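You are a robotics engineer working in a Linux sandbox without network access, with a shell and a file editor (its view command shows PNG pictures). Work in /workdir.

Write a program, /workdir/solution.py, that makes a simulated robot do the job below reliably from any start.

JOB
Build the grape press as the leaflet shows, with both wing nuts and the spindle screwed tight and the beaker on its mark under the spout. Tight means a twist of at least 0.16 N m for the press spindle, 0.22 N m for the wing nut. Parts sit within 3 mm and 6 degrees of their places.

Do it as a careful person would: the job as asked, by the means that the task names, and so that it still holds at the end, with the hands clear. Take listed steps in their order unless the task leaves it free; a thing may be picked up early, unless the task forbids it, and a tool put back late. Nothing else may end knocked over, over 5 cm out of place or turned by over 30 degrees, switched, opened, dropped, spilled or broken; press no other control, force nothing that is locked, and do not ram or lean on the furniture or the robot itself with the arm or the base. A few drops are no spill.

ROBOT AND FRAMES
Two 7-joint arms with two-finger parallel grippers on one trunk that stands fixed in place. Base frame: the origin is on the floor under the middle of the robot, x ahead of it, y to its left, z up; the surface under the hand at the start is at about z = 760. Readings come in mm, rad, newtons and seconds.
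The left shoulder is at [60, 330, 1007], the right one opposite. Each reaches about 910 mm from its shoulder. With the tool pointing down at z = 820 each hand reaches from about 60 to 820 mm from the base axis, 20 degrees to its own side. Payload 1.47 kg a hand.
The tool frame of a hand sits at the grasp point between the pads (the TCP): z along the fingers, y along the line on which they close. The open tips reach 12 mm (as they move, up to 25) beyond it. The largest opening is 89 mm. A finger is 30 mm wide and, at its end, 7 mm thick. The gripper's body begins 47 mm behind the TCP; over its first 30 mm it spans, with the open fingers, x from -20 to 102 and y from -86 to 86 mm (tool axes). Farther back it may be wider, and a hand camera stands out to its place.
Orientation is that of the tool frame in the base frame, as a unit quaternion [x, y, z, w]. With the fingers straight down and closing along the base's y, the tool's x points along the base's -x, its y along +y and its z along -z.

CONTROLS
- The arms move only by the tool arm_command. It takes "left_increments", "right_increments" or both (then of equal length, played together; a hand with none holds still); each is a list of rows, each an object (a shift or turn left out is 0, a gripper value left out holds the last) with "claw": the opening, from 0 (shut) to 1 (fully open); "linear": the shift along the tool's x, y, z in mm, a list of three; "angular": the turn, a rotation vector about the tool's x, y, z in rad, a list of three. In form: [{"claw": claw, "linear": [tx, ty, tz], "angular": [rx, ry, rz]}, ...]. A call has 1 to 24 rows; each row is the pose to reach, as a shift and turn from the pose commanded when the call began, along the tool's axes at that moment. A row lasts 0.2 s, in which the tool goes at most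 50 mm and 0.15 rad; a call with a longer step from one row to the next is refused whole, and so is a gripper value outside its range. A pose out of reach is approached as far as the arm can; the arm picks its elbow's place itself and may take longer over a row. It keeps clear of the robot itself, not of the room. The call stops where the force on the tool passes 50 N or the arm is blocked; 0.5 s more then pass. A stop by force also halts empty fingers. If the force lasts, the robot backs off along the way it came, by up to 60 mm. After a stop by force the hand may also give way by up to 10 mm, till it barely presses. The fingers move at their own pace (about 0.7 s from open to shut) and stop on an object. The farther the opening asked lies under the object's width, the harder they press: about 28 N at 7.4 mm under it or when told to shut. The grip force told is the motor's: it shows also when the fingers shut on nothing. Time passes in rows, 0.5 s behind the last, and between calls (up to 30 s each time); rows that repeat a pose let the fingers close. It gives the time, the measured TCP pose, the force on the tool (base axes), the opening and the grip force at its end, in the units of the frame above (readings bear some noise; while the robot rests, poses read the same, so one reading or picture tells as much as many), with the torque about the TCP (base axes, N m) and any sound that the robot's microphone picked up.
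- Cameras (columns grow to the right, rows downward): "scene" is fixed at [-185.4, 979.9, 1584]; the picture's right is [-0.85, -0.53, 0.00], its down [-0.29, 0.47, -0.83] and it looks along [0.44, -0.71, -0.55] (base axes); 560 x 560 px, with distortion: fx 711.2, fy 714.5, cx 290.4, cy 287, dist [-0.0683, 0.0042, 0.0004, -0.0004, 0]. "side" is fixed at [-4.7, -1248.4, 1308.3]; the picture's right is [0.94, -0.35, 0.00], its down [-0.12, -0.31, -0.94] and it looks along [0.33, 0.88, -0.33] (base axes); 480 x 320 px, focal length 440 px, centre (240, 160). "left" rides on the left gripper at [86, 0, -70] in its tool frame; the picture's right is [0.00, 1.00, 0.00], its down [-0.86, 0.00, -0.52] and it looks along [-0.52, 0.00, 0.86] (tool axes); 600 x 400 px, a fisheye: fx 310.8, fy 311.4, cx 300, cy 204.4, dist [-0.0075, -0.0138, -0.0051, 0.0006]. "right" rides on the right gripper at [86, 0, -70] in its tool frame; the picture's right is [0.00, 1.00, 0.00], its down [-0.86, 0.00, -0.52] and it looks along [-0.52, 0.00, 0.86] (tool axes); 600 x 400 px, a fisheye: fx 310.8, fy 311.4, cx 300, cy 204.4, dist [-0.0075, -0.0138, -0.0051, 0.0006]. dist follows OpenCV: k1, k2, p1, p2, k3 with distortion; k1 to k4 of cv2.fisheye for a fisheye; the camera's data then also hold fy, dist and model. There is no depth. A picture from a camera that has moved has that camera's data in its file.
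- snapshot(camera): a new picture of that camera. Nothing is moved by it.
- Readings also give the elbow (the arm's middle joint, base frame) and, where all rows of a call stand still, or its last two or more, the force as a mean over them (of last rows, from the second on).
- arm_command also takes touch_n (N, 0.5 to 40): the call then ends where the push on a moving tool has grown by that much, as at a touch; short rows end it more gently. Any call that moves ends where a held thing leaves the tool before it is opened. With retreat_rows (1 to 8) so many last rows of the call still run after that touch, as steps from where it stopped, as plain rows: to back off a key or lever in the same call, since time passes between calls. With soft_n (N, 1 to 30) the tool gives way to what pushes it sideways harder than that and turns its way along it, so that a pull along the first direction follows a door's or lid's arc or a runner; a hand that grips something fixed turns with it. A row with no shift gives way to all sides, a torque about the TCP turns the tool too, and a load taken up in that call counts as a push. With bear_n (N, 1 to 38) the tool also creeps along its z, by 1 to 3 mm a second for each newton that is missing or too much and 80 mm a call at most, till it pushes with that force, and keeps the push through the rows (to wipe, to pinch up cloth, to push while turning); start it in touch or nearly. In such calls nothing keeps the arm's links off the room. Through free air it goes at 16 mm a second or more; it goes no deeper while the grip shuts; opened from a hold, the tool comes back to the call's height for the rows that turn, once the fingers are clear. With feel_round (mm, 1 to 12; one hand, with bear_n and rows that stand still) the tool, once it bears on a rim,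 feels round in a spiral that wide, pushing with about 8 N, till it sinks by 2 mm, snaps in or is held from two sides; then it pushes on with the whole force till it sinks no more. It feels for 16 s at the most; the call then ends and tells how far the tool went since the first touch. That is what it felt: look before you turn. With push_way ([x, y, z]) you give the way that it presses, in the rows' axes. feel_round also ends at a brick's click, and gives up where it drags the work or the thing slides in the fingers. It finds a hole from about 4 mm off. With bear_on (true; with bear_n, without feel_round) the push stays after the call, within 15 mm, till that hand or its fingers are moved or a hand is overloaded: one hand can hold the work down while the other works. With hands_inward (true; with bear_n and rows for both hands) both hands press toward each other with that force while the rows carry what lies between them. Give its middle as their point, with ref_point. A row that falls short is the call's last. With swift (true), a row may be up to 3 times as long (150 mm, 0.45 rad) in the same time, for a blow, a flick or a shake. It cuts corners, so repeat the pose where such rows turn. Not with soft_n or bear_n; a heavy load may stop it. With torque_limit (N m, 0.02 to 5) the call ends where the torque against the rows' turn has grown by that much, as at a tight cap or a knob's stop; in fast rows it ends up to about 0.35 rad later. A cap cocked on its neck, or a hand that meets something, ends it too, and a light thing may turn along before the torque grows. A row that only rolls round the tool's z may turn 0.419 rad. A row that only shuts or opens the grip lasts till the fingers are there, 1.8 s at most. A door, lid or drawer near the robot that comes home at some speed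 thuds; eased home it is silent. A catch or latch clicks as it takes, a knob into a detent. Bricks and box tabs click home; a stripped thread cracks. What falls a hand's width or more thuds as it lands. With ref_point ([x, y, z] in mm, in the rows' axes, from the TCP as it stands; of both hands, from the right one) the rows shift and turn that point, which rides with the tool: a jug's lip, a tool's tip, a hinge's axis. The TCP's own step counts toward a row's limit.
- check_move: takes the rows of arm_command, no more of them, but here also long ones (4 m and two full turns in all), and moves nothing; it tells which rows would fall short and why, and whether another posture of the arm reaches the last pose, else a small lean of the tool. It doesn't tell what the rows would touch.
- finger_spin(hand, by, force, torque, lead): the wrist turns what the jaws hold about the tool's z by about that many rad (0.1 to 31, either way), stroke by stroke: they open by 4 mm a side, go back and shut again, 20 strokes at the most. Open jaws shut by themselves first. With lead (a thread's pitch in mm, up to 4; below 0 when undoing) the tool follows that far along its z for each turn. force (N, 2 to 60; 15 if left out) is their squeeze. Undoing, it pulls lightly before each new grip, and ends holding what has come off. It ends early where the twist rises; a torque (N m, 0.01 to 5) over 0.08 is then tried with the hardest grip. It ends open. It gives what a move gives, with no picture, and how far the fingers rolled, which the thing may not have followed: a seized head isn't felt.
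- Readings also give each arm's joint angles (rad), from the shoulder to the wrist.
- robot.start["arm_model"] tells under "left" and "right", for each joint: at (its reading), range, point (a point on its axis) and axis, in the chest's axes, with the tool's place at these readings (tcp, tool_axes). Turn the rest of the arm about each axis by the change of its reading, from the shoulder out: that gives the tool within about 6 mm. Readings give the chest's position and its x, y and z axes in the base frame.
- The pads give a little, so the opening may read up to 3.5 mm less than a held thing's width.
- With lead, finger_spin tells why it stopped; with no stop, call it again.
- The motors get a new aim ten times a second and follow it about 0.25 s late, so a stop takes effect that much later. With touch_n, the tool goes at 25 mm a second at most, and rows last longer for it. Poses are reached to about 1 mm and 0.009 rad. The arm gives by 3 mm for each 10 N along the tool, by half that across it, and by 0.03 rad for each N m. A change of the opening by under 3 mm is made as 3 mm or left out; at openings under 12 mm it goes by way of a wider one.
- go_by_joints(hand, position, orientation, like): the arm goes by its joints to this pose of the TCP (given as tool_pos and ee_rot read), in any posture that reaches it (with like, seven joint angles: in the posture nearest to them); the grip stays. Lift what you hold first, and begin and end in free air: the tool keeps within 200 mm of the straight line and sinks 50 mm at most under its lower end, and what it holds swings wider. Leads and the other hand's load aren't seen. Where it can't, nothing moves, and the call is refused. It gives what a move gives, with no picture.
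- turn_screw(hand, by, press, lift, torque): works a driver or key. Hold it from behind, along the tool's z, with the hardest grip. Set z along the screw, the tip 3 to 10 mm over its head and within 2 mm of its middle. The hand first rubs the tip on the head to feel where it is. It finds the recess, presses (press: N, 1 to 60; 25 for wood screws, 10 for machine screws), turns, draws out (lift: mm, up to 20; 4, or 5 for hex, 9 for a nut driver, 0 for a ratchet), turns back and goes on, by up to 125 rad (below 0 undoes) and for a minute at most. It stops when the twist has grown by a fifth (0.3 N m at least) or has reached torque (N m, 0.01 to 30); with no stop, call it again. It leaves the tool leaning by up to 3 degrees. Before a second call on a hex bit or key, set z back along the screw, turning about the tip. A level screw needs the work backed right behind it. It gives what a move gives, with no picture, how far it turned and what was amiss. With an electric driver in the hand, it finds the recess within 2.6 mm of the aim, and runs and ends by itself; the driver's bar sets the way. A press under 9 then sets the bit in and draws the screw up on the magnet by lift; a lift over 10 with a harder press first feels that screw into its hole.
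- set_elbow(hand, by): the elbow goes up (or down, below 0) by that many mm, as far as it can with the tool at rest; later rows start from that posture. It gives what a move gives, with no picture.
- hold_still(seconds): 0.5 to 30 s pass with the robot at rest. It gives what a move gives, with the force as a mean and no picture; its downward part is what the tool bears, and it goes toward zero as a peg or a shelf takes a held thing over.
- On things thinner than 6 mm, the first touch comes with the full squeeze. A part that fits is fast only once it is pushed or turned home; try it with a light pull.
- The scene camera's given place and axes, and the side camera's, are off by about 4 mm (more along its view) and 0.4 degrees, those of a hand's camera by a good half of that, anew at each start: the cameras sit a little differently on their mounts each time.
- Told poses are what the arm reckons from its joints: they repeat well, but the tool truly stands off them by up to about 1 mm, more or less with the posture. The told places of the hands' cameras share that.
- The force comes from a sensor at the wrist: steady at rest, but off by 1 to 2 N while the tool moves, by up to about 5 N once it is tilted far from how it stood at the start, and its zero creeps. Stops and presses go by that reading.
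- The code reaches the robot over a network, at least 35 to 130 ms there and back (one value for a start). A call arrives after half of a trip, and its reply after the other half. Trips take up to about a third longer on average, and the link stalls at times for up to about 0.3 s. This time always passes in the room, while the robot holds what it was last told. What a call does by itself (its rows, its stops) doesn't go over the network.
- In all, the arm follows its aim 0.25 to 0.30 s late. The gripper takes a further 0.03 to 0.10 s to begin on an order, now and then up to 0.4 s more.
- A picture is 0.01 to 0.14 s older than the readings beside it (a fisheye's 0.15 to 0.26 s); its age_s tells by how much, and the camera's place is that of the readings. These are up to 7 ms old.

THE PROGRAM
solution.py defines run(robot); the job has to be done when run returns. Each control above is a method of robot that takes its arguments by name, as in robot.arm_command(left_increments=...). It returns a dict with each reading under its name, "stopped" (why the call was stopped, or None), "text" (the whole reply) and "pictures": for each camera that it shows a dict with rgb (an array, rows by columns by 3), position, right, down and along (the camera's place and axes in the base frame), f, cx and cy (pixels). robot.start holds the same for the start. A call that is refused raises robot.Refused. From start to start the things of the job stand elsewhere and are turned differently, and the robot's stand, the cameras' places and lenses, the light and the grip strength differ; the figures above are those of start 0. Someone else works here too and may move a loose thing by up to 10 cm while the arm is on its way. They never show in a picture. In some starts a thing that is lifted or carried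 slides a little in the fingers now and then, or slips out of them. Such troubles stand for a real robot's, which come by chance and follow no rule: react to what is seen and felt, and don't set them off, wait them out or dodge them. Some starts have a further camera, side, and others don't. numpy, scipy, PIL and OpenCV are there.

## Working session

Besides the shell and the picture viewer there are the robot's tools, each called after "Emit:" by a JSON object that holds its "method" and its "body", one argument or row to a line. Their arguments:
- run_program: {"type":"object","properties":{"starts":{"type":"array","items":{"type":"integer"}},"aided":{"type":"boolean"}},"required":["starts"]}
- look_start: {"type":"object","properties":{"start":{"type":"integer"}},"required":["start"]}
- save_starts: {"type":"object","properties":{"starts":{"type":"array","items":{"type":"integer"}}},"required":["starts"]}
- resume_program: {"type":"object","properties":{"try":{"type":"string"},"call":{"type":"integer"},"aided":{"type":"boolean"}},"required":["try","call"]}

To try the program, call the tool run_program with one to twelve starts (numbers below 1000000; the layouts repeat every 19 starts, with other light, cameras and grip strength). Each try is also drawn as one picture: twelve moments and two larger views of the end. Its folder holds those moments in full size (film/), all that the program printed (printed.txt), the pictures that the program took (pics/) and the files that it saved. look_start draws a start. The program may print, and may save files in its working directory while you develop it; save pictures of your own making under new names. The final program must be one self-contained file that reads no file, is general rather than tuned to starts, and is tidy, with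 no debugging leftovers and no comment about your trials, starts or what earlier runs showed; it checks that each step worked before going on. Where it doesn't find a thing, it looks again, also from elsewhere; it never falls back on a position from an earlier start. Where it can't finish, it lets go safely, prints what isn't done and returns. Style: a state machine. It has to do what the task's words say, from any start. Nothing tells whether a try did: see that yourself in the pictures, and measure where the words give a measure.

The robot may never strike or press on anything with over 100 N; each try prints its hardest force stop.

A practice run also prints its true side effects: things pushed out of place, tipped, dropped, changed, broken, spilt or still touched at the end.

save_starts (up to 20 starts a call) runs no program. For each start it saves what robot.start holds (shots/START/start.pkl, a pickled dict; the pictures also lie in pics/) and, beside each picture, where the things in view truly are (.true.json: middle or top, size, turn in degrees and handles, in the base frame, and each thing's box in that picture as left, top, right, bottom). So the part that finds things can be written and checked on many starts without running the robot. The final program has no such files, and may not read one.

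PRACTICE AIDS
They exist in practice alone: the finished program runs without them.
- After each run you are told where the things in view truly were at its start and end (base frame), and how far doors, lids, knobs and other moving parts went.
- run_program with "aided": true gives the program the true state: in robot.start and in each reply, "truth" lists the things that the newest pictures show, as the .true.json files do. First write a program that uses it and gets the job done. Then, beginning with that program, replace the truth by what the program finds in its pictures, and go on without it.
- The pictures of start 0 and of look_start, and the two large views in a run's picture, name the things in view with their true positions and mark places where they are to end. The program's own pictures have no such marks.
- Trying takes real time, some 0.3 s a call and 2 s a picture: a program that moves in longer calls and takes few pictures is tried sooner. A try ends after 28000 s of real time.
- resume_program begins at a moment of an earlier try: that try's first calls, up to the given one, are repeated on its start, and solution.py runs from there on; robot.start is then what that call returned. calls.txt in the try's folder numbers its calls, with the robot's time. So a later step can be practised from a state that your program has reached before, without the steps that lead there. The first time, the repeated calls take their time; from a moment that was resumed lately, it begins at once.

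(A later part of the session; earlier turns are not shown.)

```bash
cd /workdir && cat src/c_kit.py src/c_spot.py
```

```text
# ---------------------------------------------------------------- the kit

PLATE = 834.0
SHOULDER = 932.0
ROD_TOP = 964.0
SLOT_RADIUS = 56.1
RAILS = (-125.4, -70.4)
BLOCK = np.array([100.0, -55.0, 810.0])


def slot_frame(k):
    return turn(EZ * k * math.pi / 5) @ pose((SLOT_RADIUS, 0, 0))


def press_shape(step, whole=True):
    """The press base, about the middle of its pan, with x pointing away from the spout."""
    s = Shape(step)
    for k in range(10):
        s.join(Shape(step).outline(np.array([(-4.7, -14.4, PLATE), (4.7, -14.4, PLATE),
                                             (4.7, 14.4, PLATE), (-4.7, 14.4, PLATE)])), slot_frame(k))
    s.rim(70, PLATE).rim(86, 828.5).fill(drum(70, 815, PLATE, n=24), drum(86, 810, 828, n=32), drum(55, BOARD, 810))
    s.box(-150, 90, -118, 118, TABLE, BOARD, foot=False).fill(block(-107, -80, -10, 10, 814, 823))
    for y in (-1, 1):
        s.line((-107, 10 * y, 823), (-88, 10 * y, 823))
        if whole:
            s.cylinder(7, BOARD, SHOULDER, (0, 100 * y, 0), (False, True))
            s.cylinder(4, SHOULDER, ROD_TOP, (0, 100 * y, 0), (False, True))
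    if whole:
        s.rim(25, BOARD, 1, 0, (-118, 0, 0)).rim(26.5, BOARD, 1, 0, (-118, 0, 0))
    return s


def stave_shape(step):
    return Shape(step).stack((2.7, 12.2, 0), (4.5, 14, 3), (4.5, 14, 73), (2.7, 12.2, 76))


def band(shape, inner, outer, z0, z1):
    """Fills a ring's wall with short straight pieces."""
    for k in range(16):
        ends = [(r * math.cos(a), r * math.sin(a), z) for r in (inner / math.cos(0.2), outer)
                for a in (-math.pi / 16, math.pi / 16) for z in (z0, z1)]
        shape.fill(Solid(ends).at(turn(EZ * k * math.pi / 8)))
    return shape


def hoop_shape(step):
    s = Shape(step).rim(67, 16).rim(63.5, 16, 1, -1).rim(67, 0, -1).rim(63.5, 0, -1, -1)
    return band(s.box(66, 87.5, -3.5, 3.5, 0, 16).box(-87.5, -66, -3.5, 3.5, 0, 16), 63, 67, 0, 16)


def ring_shape(step):
    s = Shape(step).rim(67, 19).rim(53.5, 19, 1, -1).rim(67, 0, -1).rim(63.5, 0, -1, -1)
    s.box(66, 87.5, -3.5, 3.5, 0, 14).box(-87.5, -66, -3.5, 3.5, 0, 14)
    return band(band(s, 63, 67, 0, 16), 53.5, 67, 16, 19)


def plunger_shape(step):
    return Shape(step).cylinder(48.5, 0, 13).cylinder(12, 13, 75.5, ends=(False, True))


def yoke_shape(step):
    s = Shape(step).box(-15, 15, -114, 114, 0, 18)
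    for y, radius in ((-100, 4.5), (0, 6.4), (100, 4.5)):
        s.rim(radius, 18, 1, 0, (0, y, 0)).rim(radius, 0, -1, 0, (0, y, 0))
    return s


def nut_shape(step):
    s = Shape(step).wall(8.8, 0, 13.2, 8, n=24).rim(8.8, 0, -1).rim(8, 13.2).rim(3.8, 13.2, 1, 0).rim(5.5, 0, -1, 0)
    for side in (0, math.pi):
        s.prism([(7.6, 2.1), (18, 8.1), (20, 20.1), (11.9, 22.2), (6.2, 10.9)], -2, 2,
                turn(EZ * side) @ turn(EX * math.pi / 2))
    return s.fill(drum(8.8, 0, 13.2, 8))


def spindle_shape(step):
    """The spindle, about the underside of its six-lobed knob."""
    s = Shape(step).wall(2, -56, -52, 4.4).cylinder(4.4, -52, -31, ends=(False, False))
    s.cylinder(5.2, -31, -18, ends=(False, False)).cylinder(10.7, -18, 0, ends=(True, False))
    n = 6 * round(26 / step)
    edge = circle(1, 0, n) * (23.8 + 1.7 * np.cos(12 * math.pi * np.arange(n) / n))[:, None]
    way = np.roll(edge, -1, 0) - np.roll(edge, 1, 0)
    normal = unit(np.cross(way, EZ))
    s.add(edge, way, -EZ, normal).add(edge + 12 * EZ, way, EZ, normal)
    lobes = np.linalg.norm(edge, axis=1) > 24
    for z in np.arange(step / 2, 12, step):
        s.add((edge + z * EZ)[lobes], EZ, *[(normal + np.roll(normal, k, 0))[lobes] for k in (1, -1)], smooth=True)
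    return s.fill(Solid(np.vstack([circle(25.5, z, 6) for z in (0, 12)])))


def tray_shape(step):
    return Shape(step).box(-155, 155, -135, 135, TABLE, BOARD, foot=False)


def rack_shape(step):
    """The tray with the rails for the staves and the block for the spindle."""
    s = tray_shape(step).box(80, 120, -75, -35, BOARD, BLOCK[2], foot=False).rim(6.4, 0, 1, 0, BLOCK)
    for x in RAILS:
        s.box(x - 11, x - 5, -125, 125, BOARD, 785, foot=False).box(x + 5, x + 11, -125, 125, BOARD, 785, foot=False)
    return s


def mat_shape(step):
    """The tray with the mat for the small parts."""
    return tray_shape(step).box(-140, 140, -126, -76, BOARD, 772, foot=False)


def leaflet_shape(step):
    face = np.array([(0, -210, TABLE), (0, 210, TABLE), (151, 210, 1022), (151, -210, 1022)])
    return Shape(step).outline(face).fill(Solid([*face, (280, -210, TABLE), (280, 210, TABLE)]))


def beaker_shape(step):
    return Shape(step).wall(24, 0, 36).rim(24, 0, -1).rim(24, 36).rim(22, 36, 1, -1).fill(drum(24, 0, 36))


def lying(axes, spins, period):
    """Rotations that point a part's z along each axis, spun about it in so many steps of a period."""
    out = []
    for axis in axes:
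        base = frame((0, 0, 0), axis, np.cross(EZ, axis) if abs(axis[2]) < 0.999 else EX)[:3, :3]
        out += [base @ rot(EZ * period * k / spins) for k in range(spins)]
    return np.array(out)


def directions(step, low=-90, high=90):
    """Directions about step degrees apart, between two elevations."""
    out = []
    for up in np.radians(np.arange(high, low - 1, -step)):
        out += list(circle(math.cos(up), math.sin(up), max(1, round(360 * math.cos(up) / step))))
    return out


def rotations_about_z(half, step):
    return np.array([rot(EZ * a) for a in span(half, step)])


def streaks(length, z):
    """Level rows of probes in many directions."""
    return np.array([np.outer(span(length, length / 4), way) + EZ * z for way in circle(1, 0, 36)[:18]])


class Kind:
    """A sort of thing: its shape, how to spot it and the ways it may lie.

    Where its middle lies at height over the ground, one set of probes round that middle shows
    its tint and the halo doesn't.
    """

    def __init__(self, name, build, step, middle, height, tint, probes, halo, usual, unusual=None,
                 busy=False, sure=0.55, level=False):
        self.name, self.shape, self.rough = name, build(step), build(2 * step)
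        self.middle, self.height = np.array(middle, float), height
        self.tint, self.probes, self.halo = tint, probes.reshape(-1, *probes.shape[-2:]), halo
        self.usual, self.unusual = usual, usual if unusual is None else unusual
        self.busy, self.sure, self.level = busy, sure, level
        self.corners = np.vstack([s.corners for s in self.shape.solids])
        self.radius = np.linalg.norm(self.corners - self.middle, axis=1).max()

    def balls(self):
        return np.vstack([skin(solid, 4 * self.shape.step) for solid in self.shape.solids])


UPRIGHT = [EZ]
TRAY_AREA, TRAY_HALO = grid(span(140, 35), span(120, 30), [0]), circle(1, 0, 4) * (175, 150, 0)
PRESS = Kind('press base', press_shape, 4, (0, 0, PLATE), PLATE - TABLE, 'red', circle(35, 0, 8), circle(110, 0, 8),
             rotations_about_z(0.5, 0.06), lying(UPRIGHT, 90, 2 * math.pi), level=True)
RACK = Kind('rack tray', rack_shape, 5, (0, 0, BOARD), 10, 'warm', TRAY_AREA, TRAY_HALO,
            rotations_about_z(0.2, 0.04), level=True)
MAT = Kind('mat tray', mat_shape, 5, (0, 0, BOARD), 10, 'warm', TRAY_AREA, TRAY_HALO,
           rotations_about_z(0.2, 0.04), level=True)
LEAFLET = Kind('leaflet', leaflet_shape, 5, (75.5, 0, 891), 131, 'white',
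               np.array([(75 * u, y, 131 * u) for u in span(0.9, 0.3) for y in span(200, 40)]),
               np.array([(-85, -100, -131), (-85, 100, -131), (-40, -230, -70), (-40, 230, -70)]),
               rotations_about_z(0.3, 0.03), level=True)
STAVE = Kind('stave', stave_shape, 2, (0, 0, 38), 6, 'warm', streaks(30, 3), circle(50, 0, 8),
             lying(directions(9, 0, 0)[:20], 2, math.pi), lying(directions(11, 0), 8, math.pi), busy=True)
HOOP = Kind('lower hoop', hoop_shape, 3, (0, 0, 8), 8, 'black', circle(65.5, 6, 20), circle(40, 0, 8),
            lying(UPRIGHT, 30, math.pi), lying(directions(9, 45), 20, math.pi))
RING = Kind('top ring', ring_shape, 3, (0, 0, 10), 10, 'grey', circle(60, 8, 20), circle(35, 0, 8),
            lying(UPRIGHT, 30, math.pi), lying(directions(9, 45), 20, math.pi))
PLUNGER = Kind('plunger', plunger_shape, 3, (0, 0, 45), 45, 'grey', circle(6, 29, 4), circle(26, 29, 8),
               lying(UPRIGHT, 1, math.pi), lying(directions(9, 0), 1, math.pi))
YOKE = Kind('yoke', yoke_shape, 3, (0, 0, 9), 9, 'red', streaks(112, 8), circle(135, 0, 8),
            lying(UPRIGHT, 60, math.pi), lying(directions(15, 0), 36, math.pi), sure=0.68)
NUT = Kind('wing nut', nut_shape, 1.5, (0, 0, 9), 9, 'warm', circle(5, 0, 4), circle(32, 0, 8),
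           lying(directions(15), 12, math.pi), busy=True, sure=0.5)
SPINDLE = Kind('spindle', spindle_shape, 1.5, (0, 0, 4), 23, 'black', circle(9, 4, 8), circle(45, 0, 8),
               lying(directions(9, 0, 54), 2, math.pi / 3), lying(directions(10), 2, math.pi / 3), sure=0.5)
BEAKER = Kind('beaker', beaker_shape, 2, (0, 0, 18), 20, 'blue', circle(22, 8, 12), circle(45, 0, 8),
              lying(directions(9, 45), 1, math.pi), lying(directions(10), 1, math.pi), sure=0.52)


# ---------------------------------------------------------------- spotting

def hints(kind, views, places, count, blockers=()):
    """The places whose colour and clutter speak most for a thing of this kind."""
    total, seen = np.zeros((len(places), len(kind.probes))), np.zeros(len(places))
    for view in views:
        image = view.tint(kind.tint) * view.corners() if kind.busy else view.tint(kind.tint)
        shown = view.shows(places, blockers)
        inside = view.read(image, view.project(places[shown, None, None] + kind.probes)).mean(2)
        outside = view.read(image, view.project(places[shown, None] + kind.halo)).mean(1, keepdims=True)
        total[shown] += np.sqrt(inside) * (1 - 0.7 * outside)
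        seen += shown
    merit, best = total.max(1) / (seen + 0.5), []
    while len(best) < count and merit.max() > 0.1:
        best.append(places[merit.argmax()])
        merit[np.linalg.norm(places - best[-1], axis=1) < max(20, 0.25 * kind.radius)] = 0
    return best


def spot(kind, views, centre, rotations, blockers=(), half=15, rise=9, tries=3):
    """Fits of a thing whose middle is near a place, the best first."""
    views = [v for v in views if v.within(v.project(centre))]
    if not views:
        return []
    pixel = min(np.linalg.norm(v.pose[:3, 3] - centre) / v.focal[0] for v in views)
    shifts = grid(span(half, 3), span(half, 3), span(0 if kind.level else rise, 4.5))
    blur = float(np.clip(round(1.8 / pixel), 2, 3))
    scores = sweep(kind.rough, kind.middle, views, centre, rotations, shifts, blur)
    give = LEVEL if kind.level else LOOSE
    fits, least = [], 0.6 * scores.max()
    while len(fits) < tries and scores.max() > least:
        k, i = np.unravel_index(scores.argmax(), scores.shape)
        T = pose(centre + shifts[i] - rotations[k] @ kind.middle, rotations[k])
        fits.append(Fit(kind.shape, T, views, give, blockers=blockers).run(5, 4, 3, 2))
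        alike = np.einsum('nij,ij->n', rotations, rotations[k]) > 1 + 2 * math.cos(0.45)
        scores[np.ix_(alike, (np.abs(shifts - shifts[i]) < (10, 10, 5)).all(1))] = -np.inf
    return sorted(fits, key=lambda fit: -fit.evidence)
```

```bash
cd /workdir && cat src/d_reach.py src/e_arm.py
```

```text
# ---------------------------------------------------------------- reach and room

class Chain:
    """The joints of one arm."""

    def __init__(self, model, chest):
        self.at = np.array(model['at'], float)
        self.low, self.high = np.array(model['range'], float).T
        self.points, self.axes = apply(chest, model['point']), unit(np.array(model['axis']) @ chest[:3, :3].T)
        self.tool = chest @ frame(model['tcp'], model['tool_axes'][2], model['tool_axes'][0])
        self.shoulder = self.points[0]
        self.twists = np.zeros((7, 4, 4))
        self.twists[:, :3, :3] = np.cross(np.eye(3), self.axes[:, None])
        self.twists[:, :3, 3] = np.cross(self.points, self.axes)
        self.squares = self.twists @ self.twists

    def links(self, q):
        change = (q - self.at)[:, None, None]
        out = np.eye(4) + np.sin(change) * self.twists + (1 - np.cos(change)) * self.squares
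        for i in range(1, 7):
            out[i] = out[i - 1] @ out[i]
        return out

    def joints(self, links):
        return np.einsum('nij,nj->ni', links[:, :3, :3], self.points) + links[:, :3, 3]

    def pose(self, q):
        return self.links(q)[6] @ self.tool

    def jacobian(self, links):
        axes = np.einsum('nij,nj->ni', links[:, :3, :3], self.axes)
        return np.hstack([cross(axes, (links[6] @ self.tool)[:3, 3] - self.joints(links)) / 300, axes]).T

    def solve(self, T, q, stiff=1.0, rounds=24):
        """The joint angles nearest to q for a tool pose; stiff holds the upper arm's roll back."""
        ease = np.array([1, 1, 1 / stiff, 1, 1, 1, 1])
        for _ in range(rounds):
            links = self.links(q)
            now = links[6] @ self.tool
            error = np.concatenate([(T[:3, 3] - now[:3, 3]) / 300, rotvec(T @ inv(now))])
            if np.abs(error).max() < 1e-3:
                return q
            J = self.jacobian(links)
            change = ease * (J.T @ np.linalg.solve((J * ease) @ J.T + 1e-3 * np.eye(6), error))
            q = q + change * min(1, 0.5 / np.abs(change).max())
        return None

    def strain(self, q):
        """0 for an easy posture, over 1 for one too near a joint's end, a stretched arm or a straight wrist."""
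        room = np.minimum(q - self.low, self.high - q).min()
        agility = np.linalg.svd(self.jacobian(self.links(q)), compute_uv=False)[-1]
        return max(0, (0.45 - room) / 0.35, (0.24 - agility) / 0.15)

    def postures(self, T):
        """The elbow-up postures that reach a tool pose, the easiest first."""
        wrist = T[:3, 3] - 247 * T[:3, 2] - self.shoulder
        if np.linalg.norm(wrist) > 730:
            return []
        found = []
        for roll, bend in ((0, 1.3), (1.2, 0.9), (-1.2, 0.9), (0, -0.7)):
            q = np.array([math.atan2(wrist[1], wrist[0]) * self.axes[0, 2], 0, 0, 1.4, roll, bend, 0])
            q = self.solve(T, q, stiff=40)
            if q is not None:
                q[[0, 2, 4, 6]] = wrap(q[[0, 2, 4, 6]])
                if self.strain(q) < 1 and abs(q[2]) < 0.8 and abs(q[4]) < 2.4:
                    found.append(q)
                    if q[5] > 0.6 and abs(q[4]) < 1.2:
                        break
        return sorted(found, key=lambda q: self.strain(q) + 0.3 * abs(q[4]))

    def follow(self, poses, q):
        """The postures along a row of tool poses, or None if the arm can't follow them at ease."""
        path = []
        for T in poses:
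            after = self.solve(T, q, rounds=15)
            if after is None or self.strain(after) > 1:
                return None
            path.append(q := after)
        return path

    def balls(self, q):
        """Balls (centre, radius) round the forearm and the wrist."""
        _, _, _, elbow, wrist, _, flange = self.joints(links := self.links(q))
        side = links[5, :3, :3] @ self.axes[5]
        runs = ((elbow, wrist, 72, 6), (wrist - 25 * side, wrist + 25 * side, 58, 2),
                (wrist, flange - 90 * links[6, :3, :3] @ self.tool[:3, 2], 55, 3))
        return np.vstack([np.column_stack([np.linspace(a, b, n), np.full(n, r)]) for a, b, r, n in runs])


@functools.cache
def hand_balls(gap, fine):
    """The gripper and its camera in the tool's frame, in groups of balls; the fingers come first."""
    tip, fingers, knuckles = finger_tip(gap), [], []
    for s in (-1, 1):
        side = [(0, 0), (7, 0), (13.5, -26), (13.5, -44), (0, -44)]
        finger = Solid([(x, s * (gap / 2 + y), tip + z) for x in (-15, 15) for y, z in side])
        fingers.append(skin(finger, 3.5 if fine else 14))
        side = [(0, tip - 42), (17, tip - 42), (44, -47), (52, -90), (-10, -90)]
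        knuckles.append(Solid([(x, s * (gap / 2 + y), z) for x in (-19, 19) for y, z in side]))
    body = [Solid([(x * w, y, z) for x in (-1, 1) for y in (-53, 53) for w, z in ((18, -50), (35, -110), (35, -160))]),
            block(-58, -32, -25, 25, -122, -82), block(74, 112, -14, 14, -102, -66),
            block(37, 88, -14, 14, -130, -90), drum(46, -260, -160, n=8)]
    if not fine:
        return [np.vstack(fingers + [skin(s, 22, 6) for s in knuckles + body])]
    return fingers + [skin(s, 7, 3) for s in knuckles] + [skin(s, 9, 5) for s in body]


def placed(balls, T):
    return np.column_stack([apply(T, balls[:, :3]), balls[:, 3]])


class Room:
    """Solids to keep clear of."""

    def __init__(self, solids):
        self.solids = list(solids)
        self.low = np.array([s.corners.min(0) for s in self.solids])
        self.high = np.array([s.corners.max(0) for s in self.solids])

    def clearance(self, balls, enough):
        """The least distance of some balls from the solids, exact up to enough."""
        points, reach = balls[:, :3], balls[:, 3:] + enough
        near = ((self.low < (points + reach).max(0)) & (self.high > (points - reach).min(0))).all(1)
        for k in np.nonzero(near)[0]:
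            close = ((points + reach > self.low[k]) & (points - reach < self.high[k])).all(1)
            if close.any():
                enough = min(enough, (self.solids[k].distance(points[close]) - balls[close, 3]).min())
        return enough

    def ground(self, xy):
        """The height of the uppermost solid at each of some places."""
        height = np.full(len(xy), TABLE)
        for solid in self.solids:
            up = solid.planes[solid.planes[:, 2] > 0.1]
            top = (-(xy @ up[:, :2].T + up[:, 3]) / up[:, 2]).min(1)
            height = np.where(solid.distance(np.column_stack([xy, top])) < 0.1, np.maximum(height, top), height)
        return height

    def hand_clearance(self, T, gap, least):
        """The hand's distance from the solids, up to 6 mm. It stops measuring once that is under least."""
        clearance = 6.0
        for balls in hand_balls(round(gap), True):
            if clearance >= least:
                clearance = self.clearance(placed(balls, T), clearance)
        return clearance


# ---------------------------------------------------------------- moving

OPEN = 89.0


class Trouble(Exception):
    """A step did not work; the state machine decides what to do about it."""


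class Dropped(Trouble):
    """The held part has left the fingers."""


def downward(position, heading, pitch=0.0):
    """A tool pose with the camera on the side of a heading; pitch tips the fingers away from that side."""
    return flat(*position, heading) @ turn(EX * math.pi) @ turn(-EY * pitch)


class Arm:
    def __init__(self, robot, name):
        self.robot, self.name = robot, name
        chest = pose(robot.start['chest position'], np.array(robot.start['chest axes']).T)
        self.chain = Chain(robot.start['arm_model'][name], chest)
        self.camera = Camera()
        self.take(robot.start, True)

    def take(self, reply, lost_aim=False):
        """Takes in the readings of a reply."""
        def get(key):
            return np.array(reply[f'{self.name}_{key}'], float)
        self.T = pose(get('tool_pos'), Rotation.from_quat(get('ee_rot')).as_matrix())
        self.q, self.force, self.moment = get('joint angles'), get('force'), get('moment')
        self.gap, self.stopped, self.text = float(get('finger_gap')), reply['stopped'], reply['text']
        if lost_aim or apart(self.T, self.aim)[0] > 8:
            self.aim = self.T
        return reply

    def play(self, poses, gap=None, **options):
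        """Goes through tool poses, one a row. Tells whether it came to the end without a stop."""
        for first in range(0, len(poses), 24):
            rows, back, way = [], inv(self.aim), [self.aim, *poses[first:first + 24]]
            for T in way[1:]:
                rows.append({'linear': (back @ T)[:3, 3].tolist(), 'angular': rotvec(back @ T).tolist()})
                if gap is not None:
                    rows[-1]['claw'] = min(1.0, max(0.0, gap / OPEN))
            reply = self.robot.arm_command(**{f'{self.name}_increments': rows}, **options)
            self.aim = way[-1]
            self.take(reply, 'bear_n' in options or 'soft_n' in options)
            if self.stopped:
                self.aim = self.nearest_on(way)
                return False
        return True

    def nearest_on(self, way):
        """Where the commanded pose lies after a stop: on the way, as far along as the tool got."""
        def off(T):
            far, angle = apart(T, self.T)
            return far + 60 * angle
        rows = sorted(zip(way, way[1:]), key=lambda ends: off(ends[0]) + off(ends[1]) - apart(*ends)[0])
        best = min((between(*ends, share) for ends in rows[:2] for share in np.linspace(0, 1, 31)), key=off)
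        return best if off(best) < 5 else self.T

    def glide(self, *targets, gap=None, pace=30.0, rest=0, **options):
        """Goes along straight lines, pace mm a row."""
        poses, start = [], self.aim
        for T in targets:
            far, angle = apart(start, T)
            n = math.ceil(max(far / pace, angle / min(0.12, pace / 150), 1e-6))
            poses += [between(start, T, (i + 1) / n) for i in range(n)]
            start = T
        return self.play(poses + [start] * rest, gap, **options)

    def shift(self, by, **options):
        return self.glide(shifted(self.aim, by), **options)

    def jaws(self, gap):
        return self.play([self.aim], gap)

    def swing(self, q, T=None):
        """Goes by the joints to a posture."""
        T = self.chain.pose(q) if T is None else T
        reply = self.robot.go_by_joints(hand=self.name, position=T[:3, 3].tolist(), like=q.tolist(),
                                        orientation=Rotation.from_matrix(T[:3, :3]).as_quat().tolist())
        self.aim = T
        self.take(reply)

    def rest(self, seconds=0.5):
        self.take(self.robot.hold_still(seconds=seconds))

    def look(self):
        self.rest()
        picture = self.robot.snapshot(camera=self.name)['pictures'][self.name]
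        told = frame(picture['position'], picture['along'], picture['right']) @ inv(MOUNT)
        return View(picture, self.camera, pose(self.T[:3, 3], told[:3, :3]), self.gap)
```

```bash
cd /workdir && cat src/f_scene.py src/g_plan.py src/h_steps.py
```

```text
# ---------------------------------------------------------------- what stands where

class Thing:
    """A thing whose pose is known. A part that is in its place has a seat: that pose on the press."""

    def __init__(self, kind, T):
        self.kind, self.seat = kind, None
        self.move(T)

    def move(self, T):
        self.T, self.bodies, self.centre = T, self.kind.shape.bodies(T), apply(T, self.kind.middle)


class Scene:
    def __init__(self, shoulders):
        self.things = []
        self.fixtures = [block(-500, 1500, -1500, 1500, TABLE - 100, TABLE)]
        self.fixtures += [drum(75, TABLE, 1080).at(pose((*shoulder[:2], 0))) for shoulder in shoulders]

    def loose(self, kind):
        return [thing for thing in self.things if thing.kind is kind and thing.seat is None]

    def one(self, kind):
        return next(iter(self.loose(kind)), None)

    def bodies(self, *but):
        return [body for thing in self.things if thing not in but for body in thing.bodies]

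    def fences(self):
        """What lies beyond the trays isn't known, so the hands keep high there."""
        if not self.one(LEAFLET):
            return [block(150, 1500, -1500, 1500, TABLE, 1030)]
        if not self.one(RACK):
            return [block(-300, 900, 150, 1200, TABLE, 900).at(self.one(PRESS).T)]
        return [fence.at(self.one(RACK).T) for fence in (block(-100, 900, 215, 900, TABLE, 930),
                                                         block(185, 900, 85, 900, TABLE, 810))]

    def room(self, *but, fenced=True):
        return Room(self.fixtures + self.bodies(*but) + (self.fences() if fenced else []))

    def settled(self, kind, fit, room):
        """A part's fit, set level on the ground if the pictures allow that; None if it floats or sinks in."""
        if tilt_of(fit.T) < 0.15:
            T = flat(*apply(fit.T, kind.middle)[:2], 0, yaw_of(fit.T))
            T[2, 3] = np.percentile(room.ground(apply(T, kind.corners * 0.8)[:, :2]), 80) - kind.corners[:, 2].min()
            if abs(T[2, 3] - fit.T[2, 3]) < 12:
                level = Fit(kind.shape, T, fit.views, LEVEL, blockers=fit.blockers).run(5, 4, 3, 2)
                if level.match > fit.match - 0.13:
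                    return level
        return fit if abs(room.clearance(placed(kind.balls, fit.T), 9) - 0.5) < 6 else None

    def search(self, kind, views, centre, half, wanted=1, unusual=False, count=5):
        """Looks for things of a kind in the square round a place. Notes and gives those that it finds."""
        step, blockers, room = (12 if kind.level else 5), self.bodies(), self.room(fenced=False)
        xy = centre[:2] + grid(span(half, step), span(half, step))
        ground = np.full(len(xy), TABLE) if kind.level else room.ground(xy)
        fits, found = [], []
        for place in hints(kind, views, np.column_stack([xy, ground + kind.height]), count, blockers):
            fits += spot(kind, views, place, kind.unusual if unusual else kind.usual, blockers,
                         half=42 if kind.level else 15, rise=18 if unusual else 9, tries=1 if kind.level else 3)
        for fit in sorted(fits, key=lambda fit: -fit.evidence):
            centre = apply(fit.T, kind.middle)
            new = all(np.linalg.norm(centre - other.centre) > 12 for other in self.loose(kind))
            if len(found) < wanted and new and fit.match > kind.sure:
                if fit := fit if kind.level else self.settled(kind, fit, room):
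                    found.append(Thing(kind, fit.T))
                    self.things.append(found[-1])
        return found

    def refit(self, thing, views, give, *reaches, **options):
        return Fit(thing.kind.shape, thing.T, views, give, blockers=self.bodies(thing), **options).run(*reaches)

    def find_staves(self, views):
        """Notes the staves that stand in the rails."""
        rack = self.one(RACK).T
        staves = [Thing(STAVE, rack @ pose((x, y, BOARD))) for x in RAILS for y in span(104, 52)]
        self.things += staves
        for stave in staves:
            fit = self.refit(stave, views, (1, 4, 0.3, 0.01, 0.02, 0.02), 6, 4, 3, 2)
            stave.move(fit.T)
            if fit.match < 0.4:
                self.things.remove(stave)


# ---------------------------------------------------------------- grips

FREE = 20.0
SLACK = 10.0
ACROSS_X = turn(EZ * math.pi / 2)


def lean(T):
    """How far a tool is from pointing straight down."""
    return math.pi - tilt_of(T)


class Grip:
    """A way to hold a part: the tool's pose in the part's frame."""

    def __init__(self, T, width, cost):
        self.T, self.width, self.cost = T, width, cost


class Pinch:
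    """Two opposite faces of a part, across the y of a frame; xs and zs bound where they may be held."""

    TURNS = [turn(EY * k * math.pi / 12) @ turn(EZ * flip) for k in range(24) for flip in (0, math.pi)]

    def __init__(self, T, width, xs, zs, cost=0.0):
        self.T, self.width, self.cost = T, width, cost
        self.patch = grid(np.linspace(*xs, 5), [0], np.linspace(*zs, 5))

    @functools.cache
    def grips(self, k):
        """The grips with the tool in the k-th turn about the closing axis, the firmest first."""
        x, _, z = (self.patch @ self.TURNS[k][:3, :3]).T
        out = []
        for aside, depth in grid(span(15, 3), np.arange(z.min() + 2, z.max() + 8, 2.5)):
            inside = np.minimum(15 - np.abs(x - x.mean() - aside), np.minimum(depth - z, 34 - depth + z))
            cover = np.clip(inside / 4, 0, 1).mean()
            if cover > 0.2:
                tcp = pose((x.mean() + aside, 0, depth - finger_tip(self.width)))
                cost = 1.5 * (1 - cover) ** 2 + 0.012 * abs(aside) + 0.003 * (depth - z.min())
                out.append(Grip(self.T @ self.TURNS[k] @ tcp, self.width, cost))
        return sorted(out, key=lambda grip: grip.cost)


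def spins(count, period=2 * math.pi):
    return [turn(EZ * period * k / count) for k in range(count)]


def flips(height):
    return [np.eye(4), pose((0, 0, height), rot(EX * math.pi))]


PINCHES = {
    STAVE: [Pinch(flip @ across, width, (-half, half), zs, cost + extra) for flip in flips(76)
            for across, width, half, cost in ((ACROSS_X, 9, 12, 0), (np.eye(4), 28, 3, 0.2))
            for zs, extra in (((54, 73), 0), ((34, 54), 0.5))],
    HOOP: [Pinch(spin, 7, (69, 88), (1, 15)) for spin in spins(2)]
    + [Pinch(spin @ pose((0, 64.5, 0)), 5.3, (-10, 10), (1, 15), 1) for spin in spins(8)],
    RING: [Pinch(spin, 7, (69, 88), (1, 13)) for spin in spins(2)]
    + [Pinch(spin @ pose((0, 59.5, 0)), 15, (-10, 10), (5, 19), 1) for spin in spins(8)],
    PLUNGER: [Pinch(spin, 24, (0, 0), zs, cost) for spin in spins(6, math.pi)
              for zs, cost in (((57, 75), 0), ((35, 55), 0.5))],
    YOKE: [Pinch(ACROSS_X, 30, (x - 10, x + 10), (2, 17), abs(x) / 80) for x in (0, -40, 40)],
    NUT: [Pinch(ACROSS_X, 39.7, (-2, 2), (14, 21)), Pinch(np.eye(4), 17, (-2, 2), (4, 12), 0.1),
          Pinch(pose((0, 0, 11.1), rot(EX * math.pi / 2)), 22, (-10, 10), (-2, 2), 1)],
    SPINDLE: [Pinch(spin @ across, width, (-half, half), zs, cost) for spin in spins(3, math.pi)
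              for across, width, half, zs, cost in ((np.eye(4), 46.3, 9, (1, 11), 0), (ACROSS_X, 51, 2, (1, 11), 0.1),
                                                    (np.eye(4), 21.4, 0, (-17, -5), 0.6))]
    + [Pinch(spin, 9.5, (0, 0), (-45, -25), 1) for spin in spins(6, math.pi)]
    + [Pinch(spin @ pose((0, 0, 6), rot(EX * math.pi / 2)), 12, (-8, 8), (13, 23), 0.7) for spin in spins(12)],
    BEAKER: [Pinch(spin, 48, (0, 0), (14, 34)) for spin in spins(6, math.pi)],
}
SYMMETRIES = {
    STAVE: [spin @ flip for spin in spins(2) for flip in flips(76)],
    HOOP: [spin @ flip for spin in spins(2) for flip in flips(16)],
    RING: spins(2), YOKE: spins(2), PLUNGER: spins(12), NUT: spins(12), SPINDLE: spins(12), BEAKER: spins(12),
}


# ---------------------------------------------------------------- planning a carry

class Place:
    """Where a part is to be put down: the poses that will do, how deep it sinks in, and its way in from aside."""

    def __init__(self, poses, entry=0.0, aside=np.zeros(3), final=False):
        self.poses, self.entry, self.aside, self.final = poses, entry, aside, final


class Carry:
    """A planned carry. The ways are rows of tool poses from the work out into free air."""

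    def __init__(self, cost, arm, thing, grip, place, goal, ways, postures):
        self.cost, self.arm, self.thing, self.grip, self.place, self.goal = cost, arm, thing, grip, place, goal
        self.approach, self.lift, self.lower, self.leave = ways
        self.q_pick, self.q_place = postures


def load_balls(gap, kind=None, hold=None):
    """Balls round the hand and the part in it, in the tool's frame."""
    hand = hand_balls(round(gap), False)[0]
    return hand if kind is None else np.vstack([hand, placed(kind.balls, hold)])


def way_out(T, direction, room, balls, least=30.0):
    """Tool poses along a direction, up to the first one in free air."""
    way = [T]
    for far in np.arange(15, 240, 15):
        way.append(shifted(T, far * direction))
        if far >= least and room.clearance(placed(balls, way[-1]), FREE) >= FREE:
            return way
    return None


class Planner:
    """Finds an arm and a grip that take a part from where it lies to a place."""

    def __init__(self, arms, scene, thing, margin=1.0, but=()):
        self.arms, self.thing, self.margin = arms, thing, margin
        self.room = scene.room(thing, *but, fenced=margin > 0)
        self.own = Room(thing.kind.shape.solids)
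        self.measured, self.reached = {}, {}

    @staticmethod
    def bearing(T):
        return tuple(np.rint(T[:3, :2].ravel() * 40))

    def postures(self, arm, T):
        key = (arm, *np.rint(T[:3, 3] / 40), self.bearing(T))
        if key not in self.reached:
            self.reached[key] = arm.chain.postures(T)
        return self.reached[key]

    def clearance(self, room, tool, gap):
        """The hand's clearance. A pose too near one that was found cramped needs no measuring."""
        earlier = self.measured.setdefault((room, gap, self.bearing(tool)), [])
        for position, clearance in earlier:
            far = math.dist(position, tool[:3, 3])
            if far < 0.3 or clearance + far < self.margin:
                return clearance
        earlier.append((tuple(tool[:3, 3]), room.hand_clearance(tool, gap, self.margin)))
        return earlier[-1][1]

    def elbow_room(self, grip, goal):
        """The hand's clearance at both ends together, or None if it doesn't fit in, open or shut."""
        least = [6.0, 6.0]
        for gap, (end, T) in itertools.product((grip.width + SLACK, grip.width), enumerate((self.thing.T, goal))):
            least[end] = min(least[end], self.clearance(self.room, T @ grip.T, gap))
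            if least[end] < self.margin:
                return None
        return sum(least) if self.clearance(self.own, grip.T, grip.width + SLACK) >= self.margin else None

    def ways(self, grip, T, aside):
        """For the part at a pose: the ways out of the open hand and of the loaded hand, or None."""
        kind, tool, gap = self.thing.kind, T @ grip.T, grip.width + SLACK
        empty = way_out(tool, -tool[:3, 2], Room(self.room.solids + kind.shape.bodies(T)), load_balls(gap), 45)
        loaded = way_out(shifted(tool, aside), EZ, self.room, load_balls(grip.width, kind, inv(grip.T)))
        if empty and loaded and all(self.clearance(self.room, step, width) >= self.margin - 0.7
                                    for width, way in ((grip.width, loaded), (gap, empty)) for step in way[:7]):
            return empty, loaded
        return None

    def posture(self, arm, first, second):
        """The strain and the posture with which an arm goes in along one way and out along another."""
        for q in self.postures(arm, first[0]):
            q = arm.chain.solve(first[-1], q, stiff=40)
            path = q is not None and arm.chain.follow([first[-1], first[0], second[-1]], q)
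            if path and all(self.room.clearance(arm.chain.balls(q), 10) >= 10 for q in path):
                return max(map(arm.chain.strain, path)), q
        return None

    def options(self, place):
        """The tool's turns at both ends that are worth trying, the most upright first."""
        out = []
        for pinch in PINCHES[self.thing.kind]:
            for k, turned in enumerate(Pinch.TURNS):
                tool = pinch.T @ turned
                if (low := lean(self.thing.T @ tool)) < 1.2:
                    out += [(pinch.cost + 0.7 * low ** 2 + 0.6 * high ** 2, pinch, k, goal)
                            for goal in place.poses if (high := lean(goal @ tool)) < 1.75]
        return sorted(out, key=lambda option: option[0])

    def carries(self, grip, place, goal, cost):
        """The carries with one grip, one for each arm that can do it."""
        arms = [arm for arm in self.arms if all(self.postures(arm, T @ grip.T) for T in (self.thing.T, goal))]
        here = arms and self.ways(grip, self.thing.T, np.zeros(3))
        there = here and self.ways(grip, goal, place.aside)
        for arm in arms if there else ():
            start = self.posture(arm, *here)
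            end = start and self.posture(arm, *there[::-1])
            if end:
                yield Carry(cost + 0.4 * max(start[0], end[0]) ** 2 + 0.1 * self.arms.index(arm), arm, self.thing,
                            grip, place, goal, (*here, *there[::-1]), (start[1], end[1]))

    def carry(self, place):
        """The best carry to a place, or None."""
        found, bound = [], np.inf
        for base, pinch, k, goal in self.options(place):
            if base > bound or len(found) > 12:
                break
            fitting = []
            for grip in pinch.grips(k):
                if base + grip.cost > bound or len(fitting) > 8:
                    break
                if (room := self.elbow_room(grip, goal)) is not None:
                    fitting.append((base + grip.cost + 0.05 * (12 - room), grip))
            for cost, grip in sorted(fitting, key=lambda pair: pair[0])[:3]:
                if cost < bound and (carries := list(self.carries(grip, place, goal, cost))):
                    found += carries
                    bound = min(carry.cost for carry in found) - 0.08
                    break
        return min(found, key=lambda carry: carry.cost, default=None)


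# ---------------------------------------------------------------- the leaflet's steps

class Thread:
    """How a part is screwed down: how far it sinks, the twist asked for, and how its head is held."""

    def __init__(self, sink, twist, tips, width, sweep, lobes):
        self.sink, self.twist, self.tips, self.width, self.sweep, self.lobes = sink, twist, tips, width, sweep, lobes


class Step:
    """One part and its seat, in the frame of the press."""

    def __init__(self, kind, seat, entry, push, aside=(0, 0, 0), thread=None):
        self.kind, self.seat, self.entry, self.push = kind, seat, entry, push
        self.aside, self.thread = np.array(aside, float), thread

    def place(self, press):
        return Place([press @ self.seat @ symmetry for symmetry in SYMMETRIES[self.kind]],
                     self.entry, press[:3, :3] @ self.aside, final=True)


NUT_THREAD = Thread(sink=7.5, twist=0.22, tips=3.5, width=17, sweep=52, lobes=2)
SPINDLE_THREAD = Thread(sink=13, twist=0.16, tips=-3, width=46.3, sweep=62, lobes=6)
STEPS = [
    *(Step(STAVE, slot_frame(k) @ pose((0, 0, PLATE - 16)), 16, 10) for k in (0, 1, -1, 2, -2, 3, -3, 4, -4, 5)),
    Step(HOOP, pose((0, 0, PLATE)), 60, 8),
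    Step(RING, pose((0, 0, PLATE + 44)), 16, 8),
    Step(PLUNGER, pose((0, 0, PLATE)), 63, 6),
    Step(YOKE, pose((0, 0, SHOULDER)), 32, 8),
    *(Step(NUT, pose((0, y, ROD_TOP - 6.5)), 6.5, 5, thread=NUT_THREAD) for y in (100, -100)),
    Step(SPINDLE, pose((0, 0, SHOULDER + 49)), 25, 5, thread=SPINDLE_THREAD),
    Step(BEAKER, pose((-118, 0, BOARD)), 0, 4, aside=(-22, 0, 3)),
]
```

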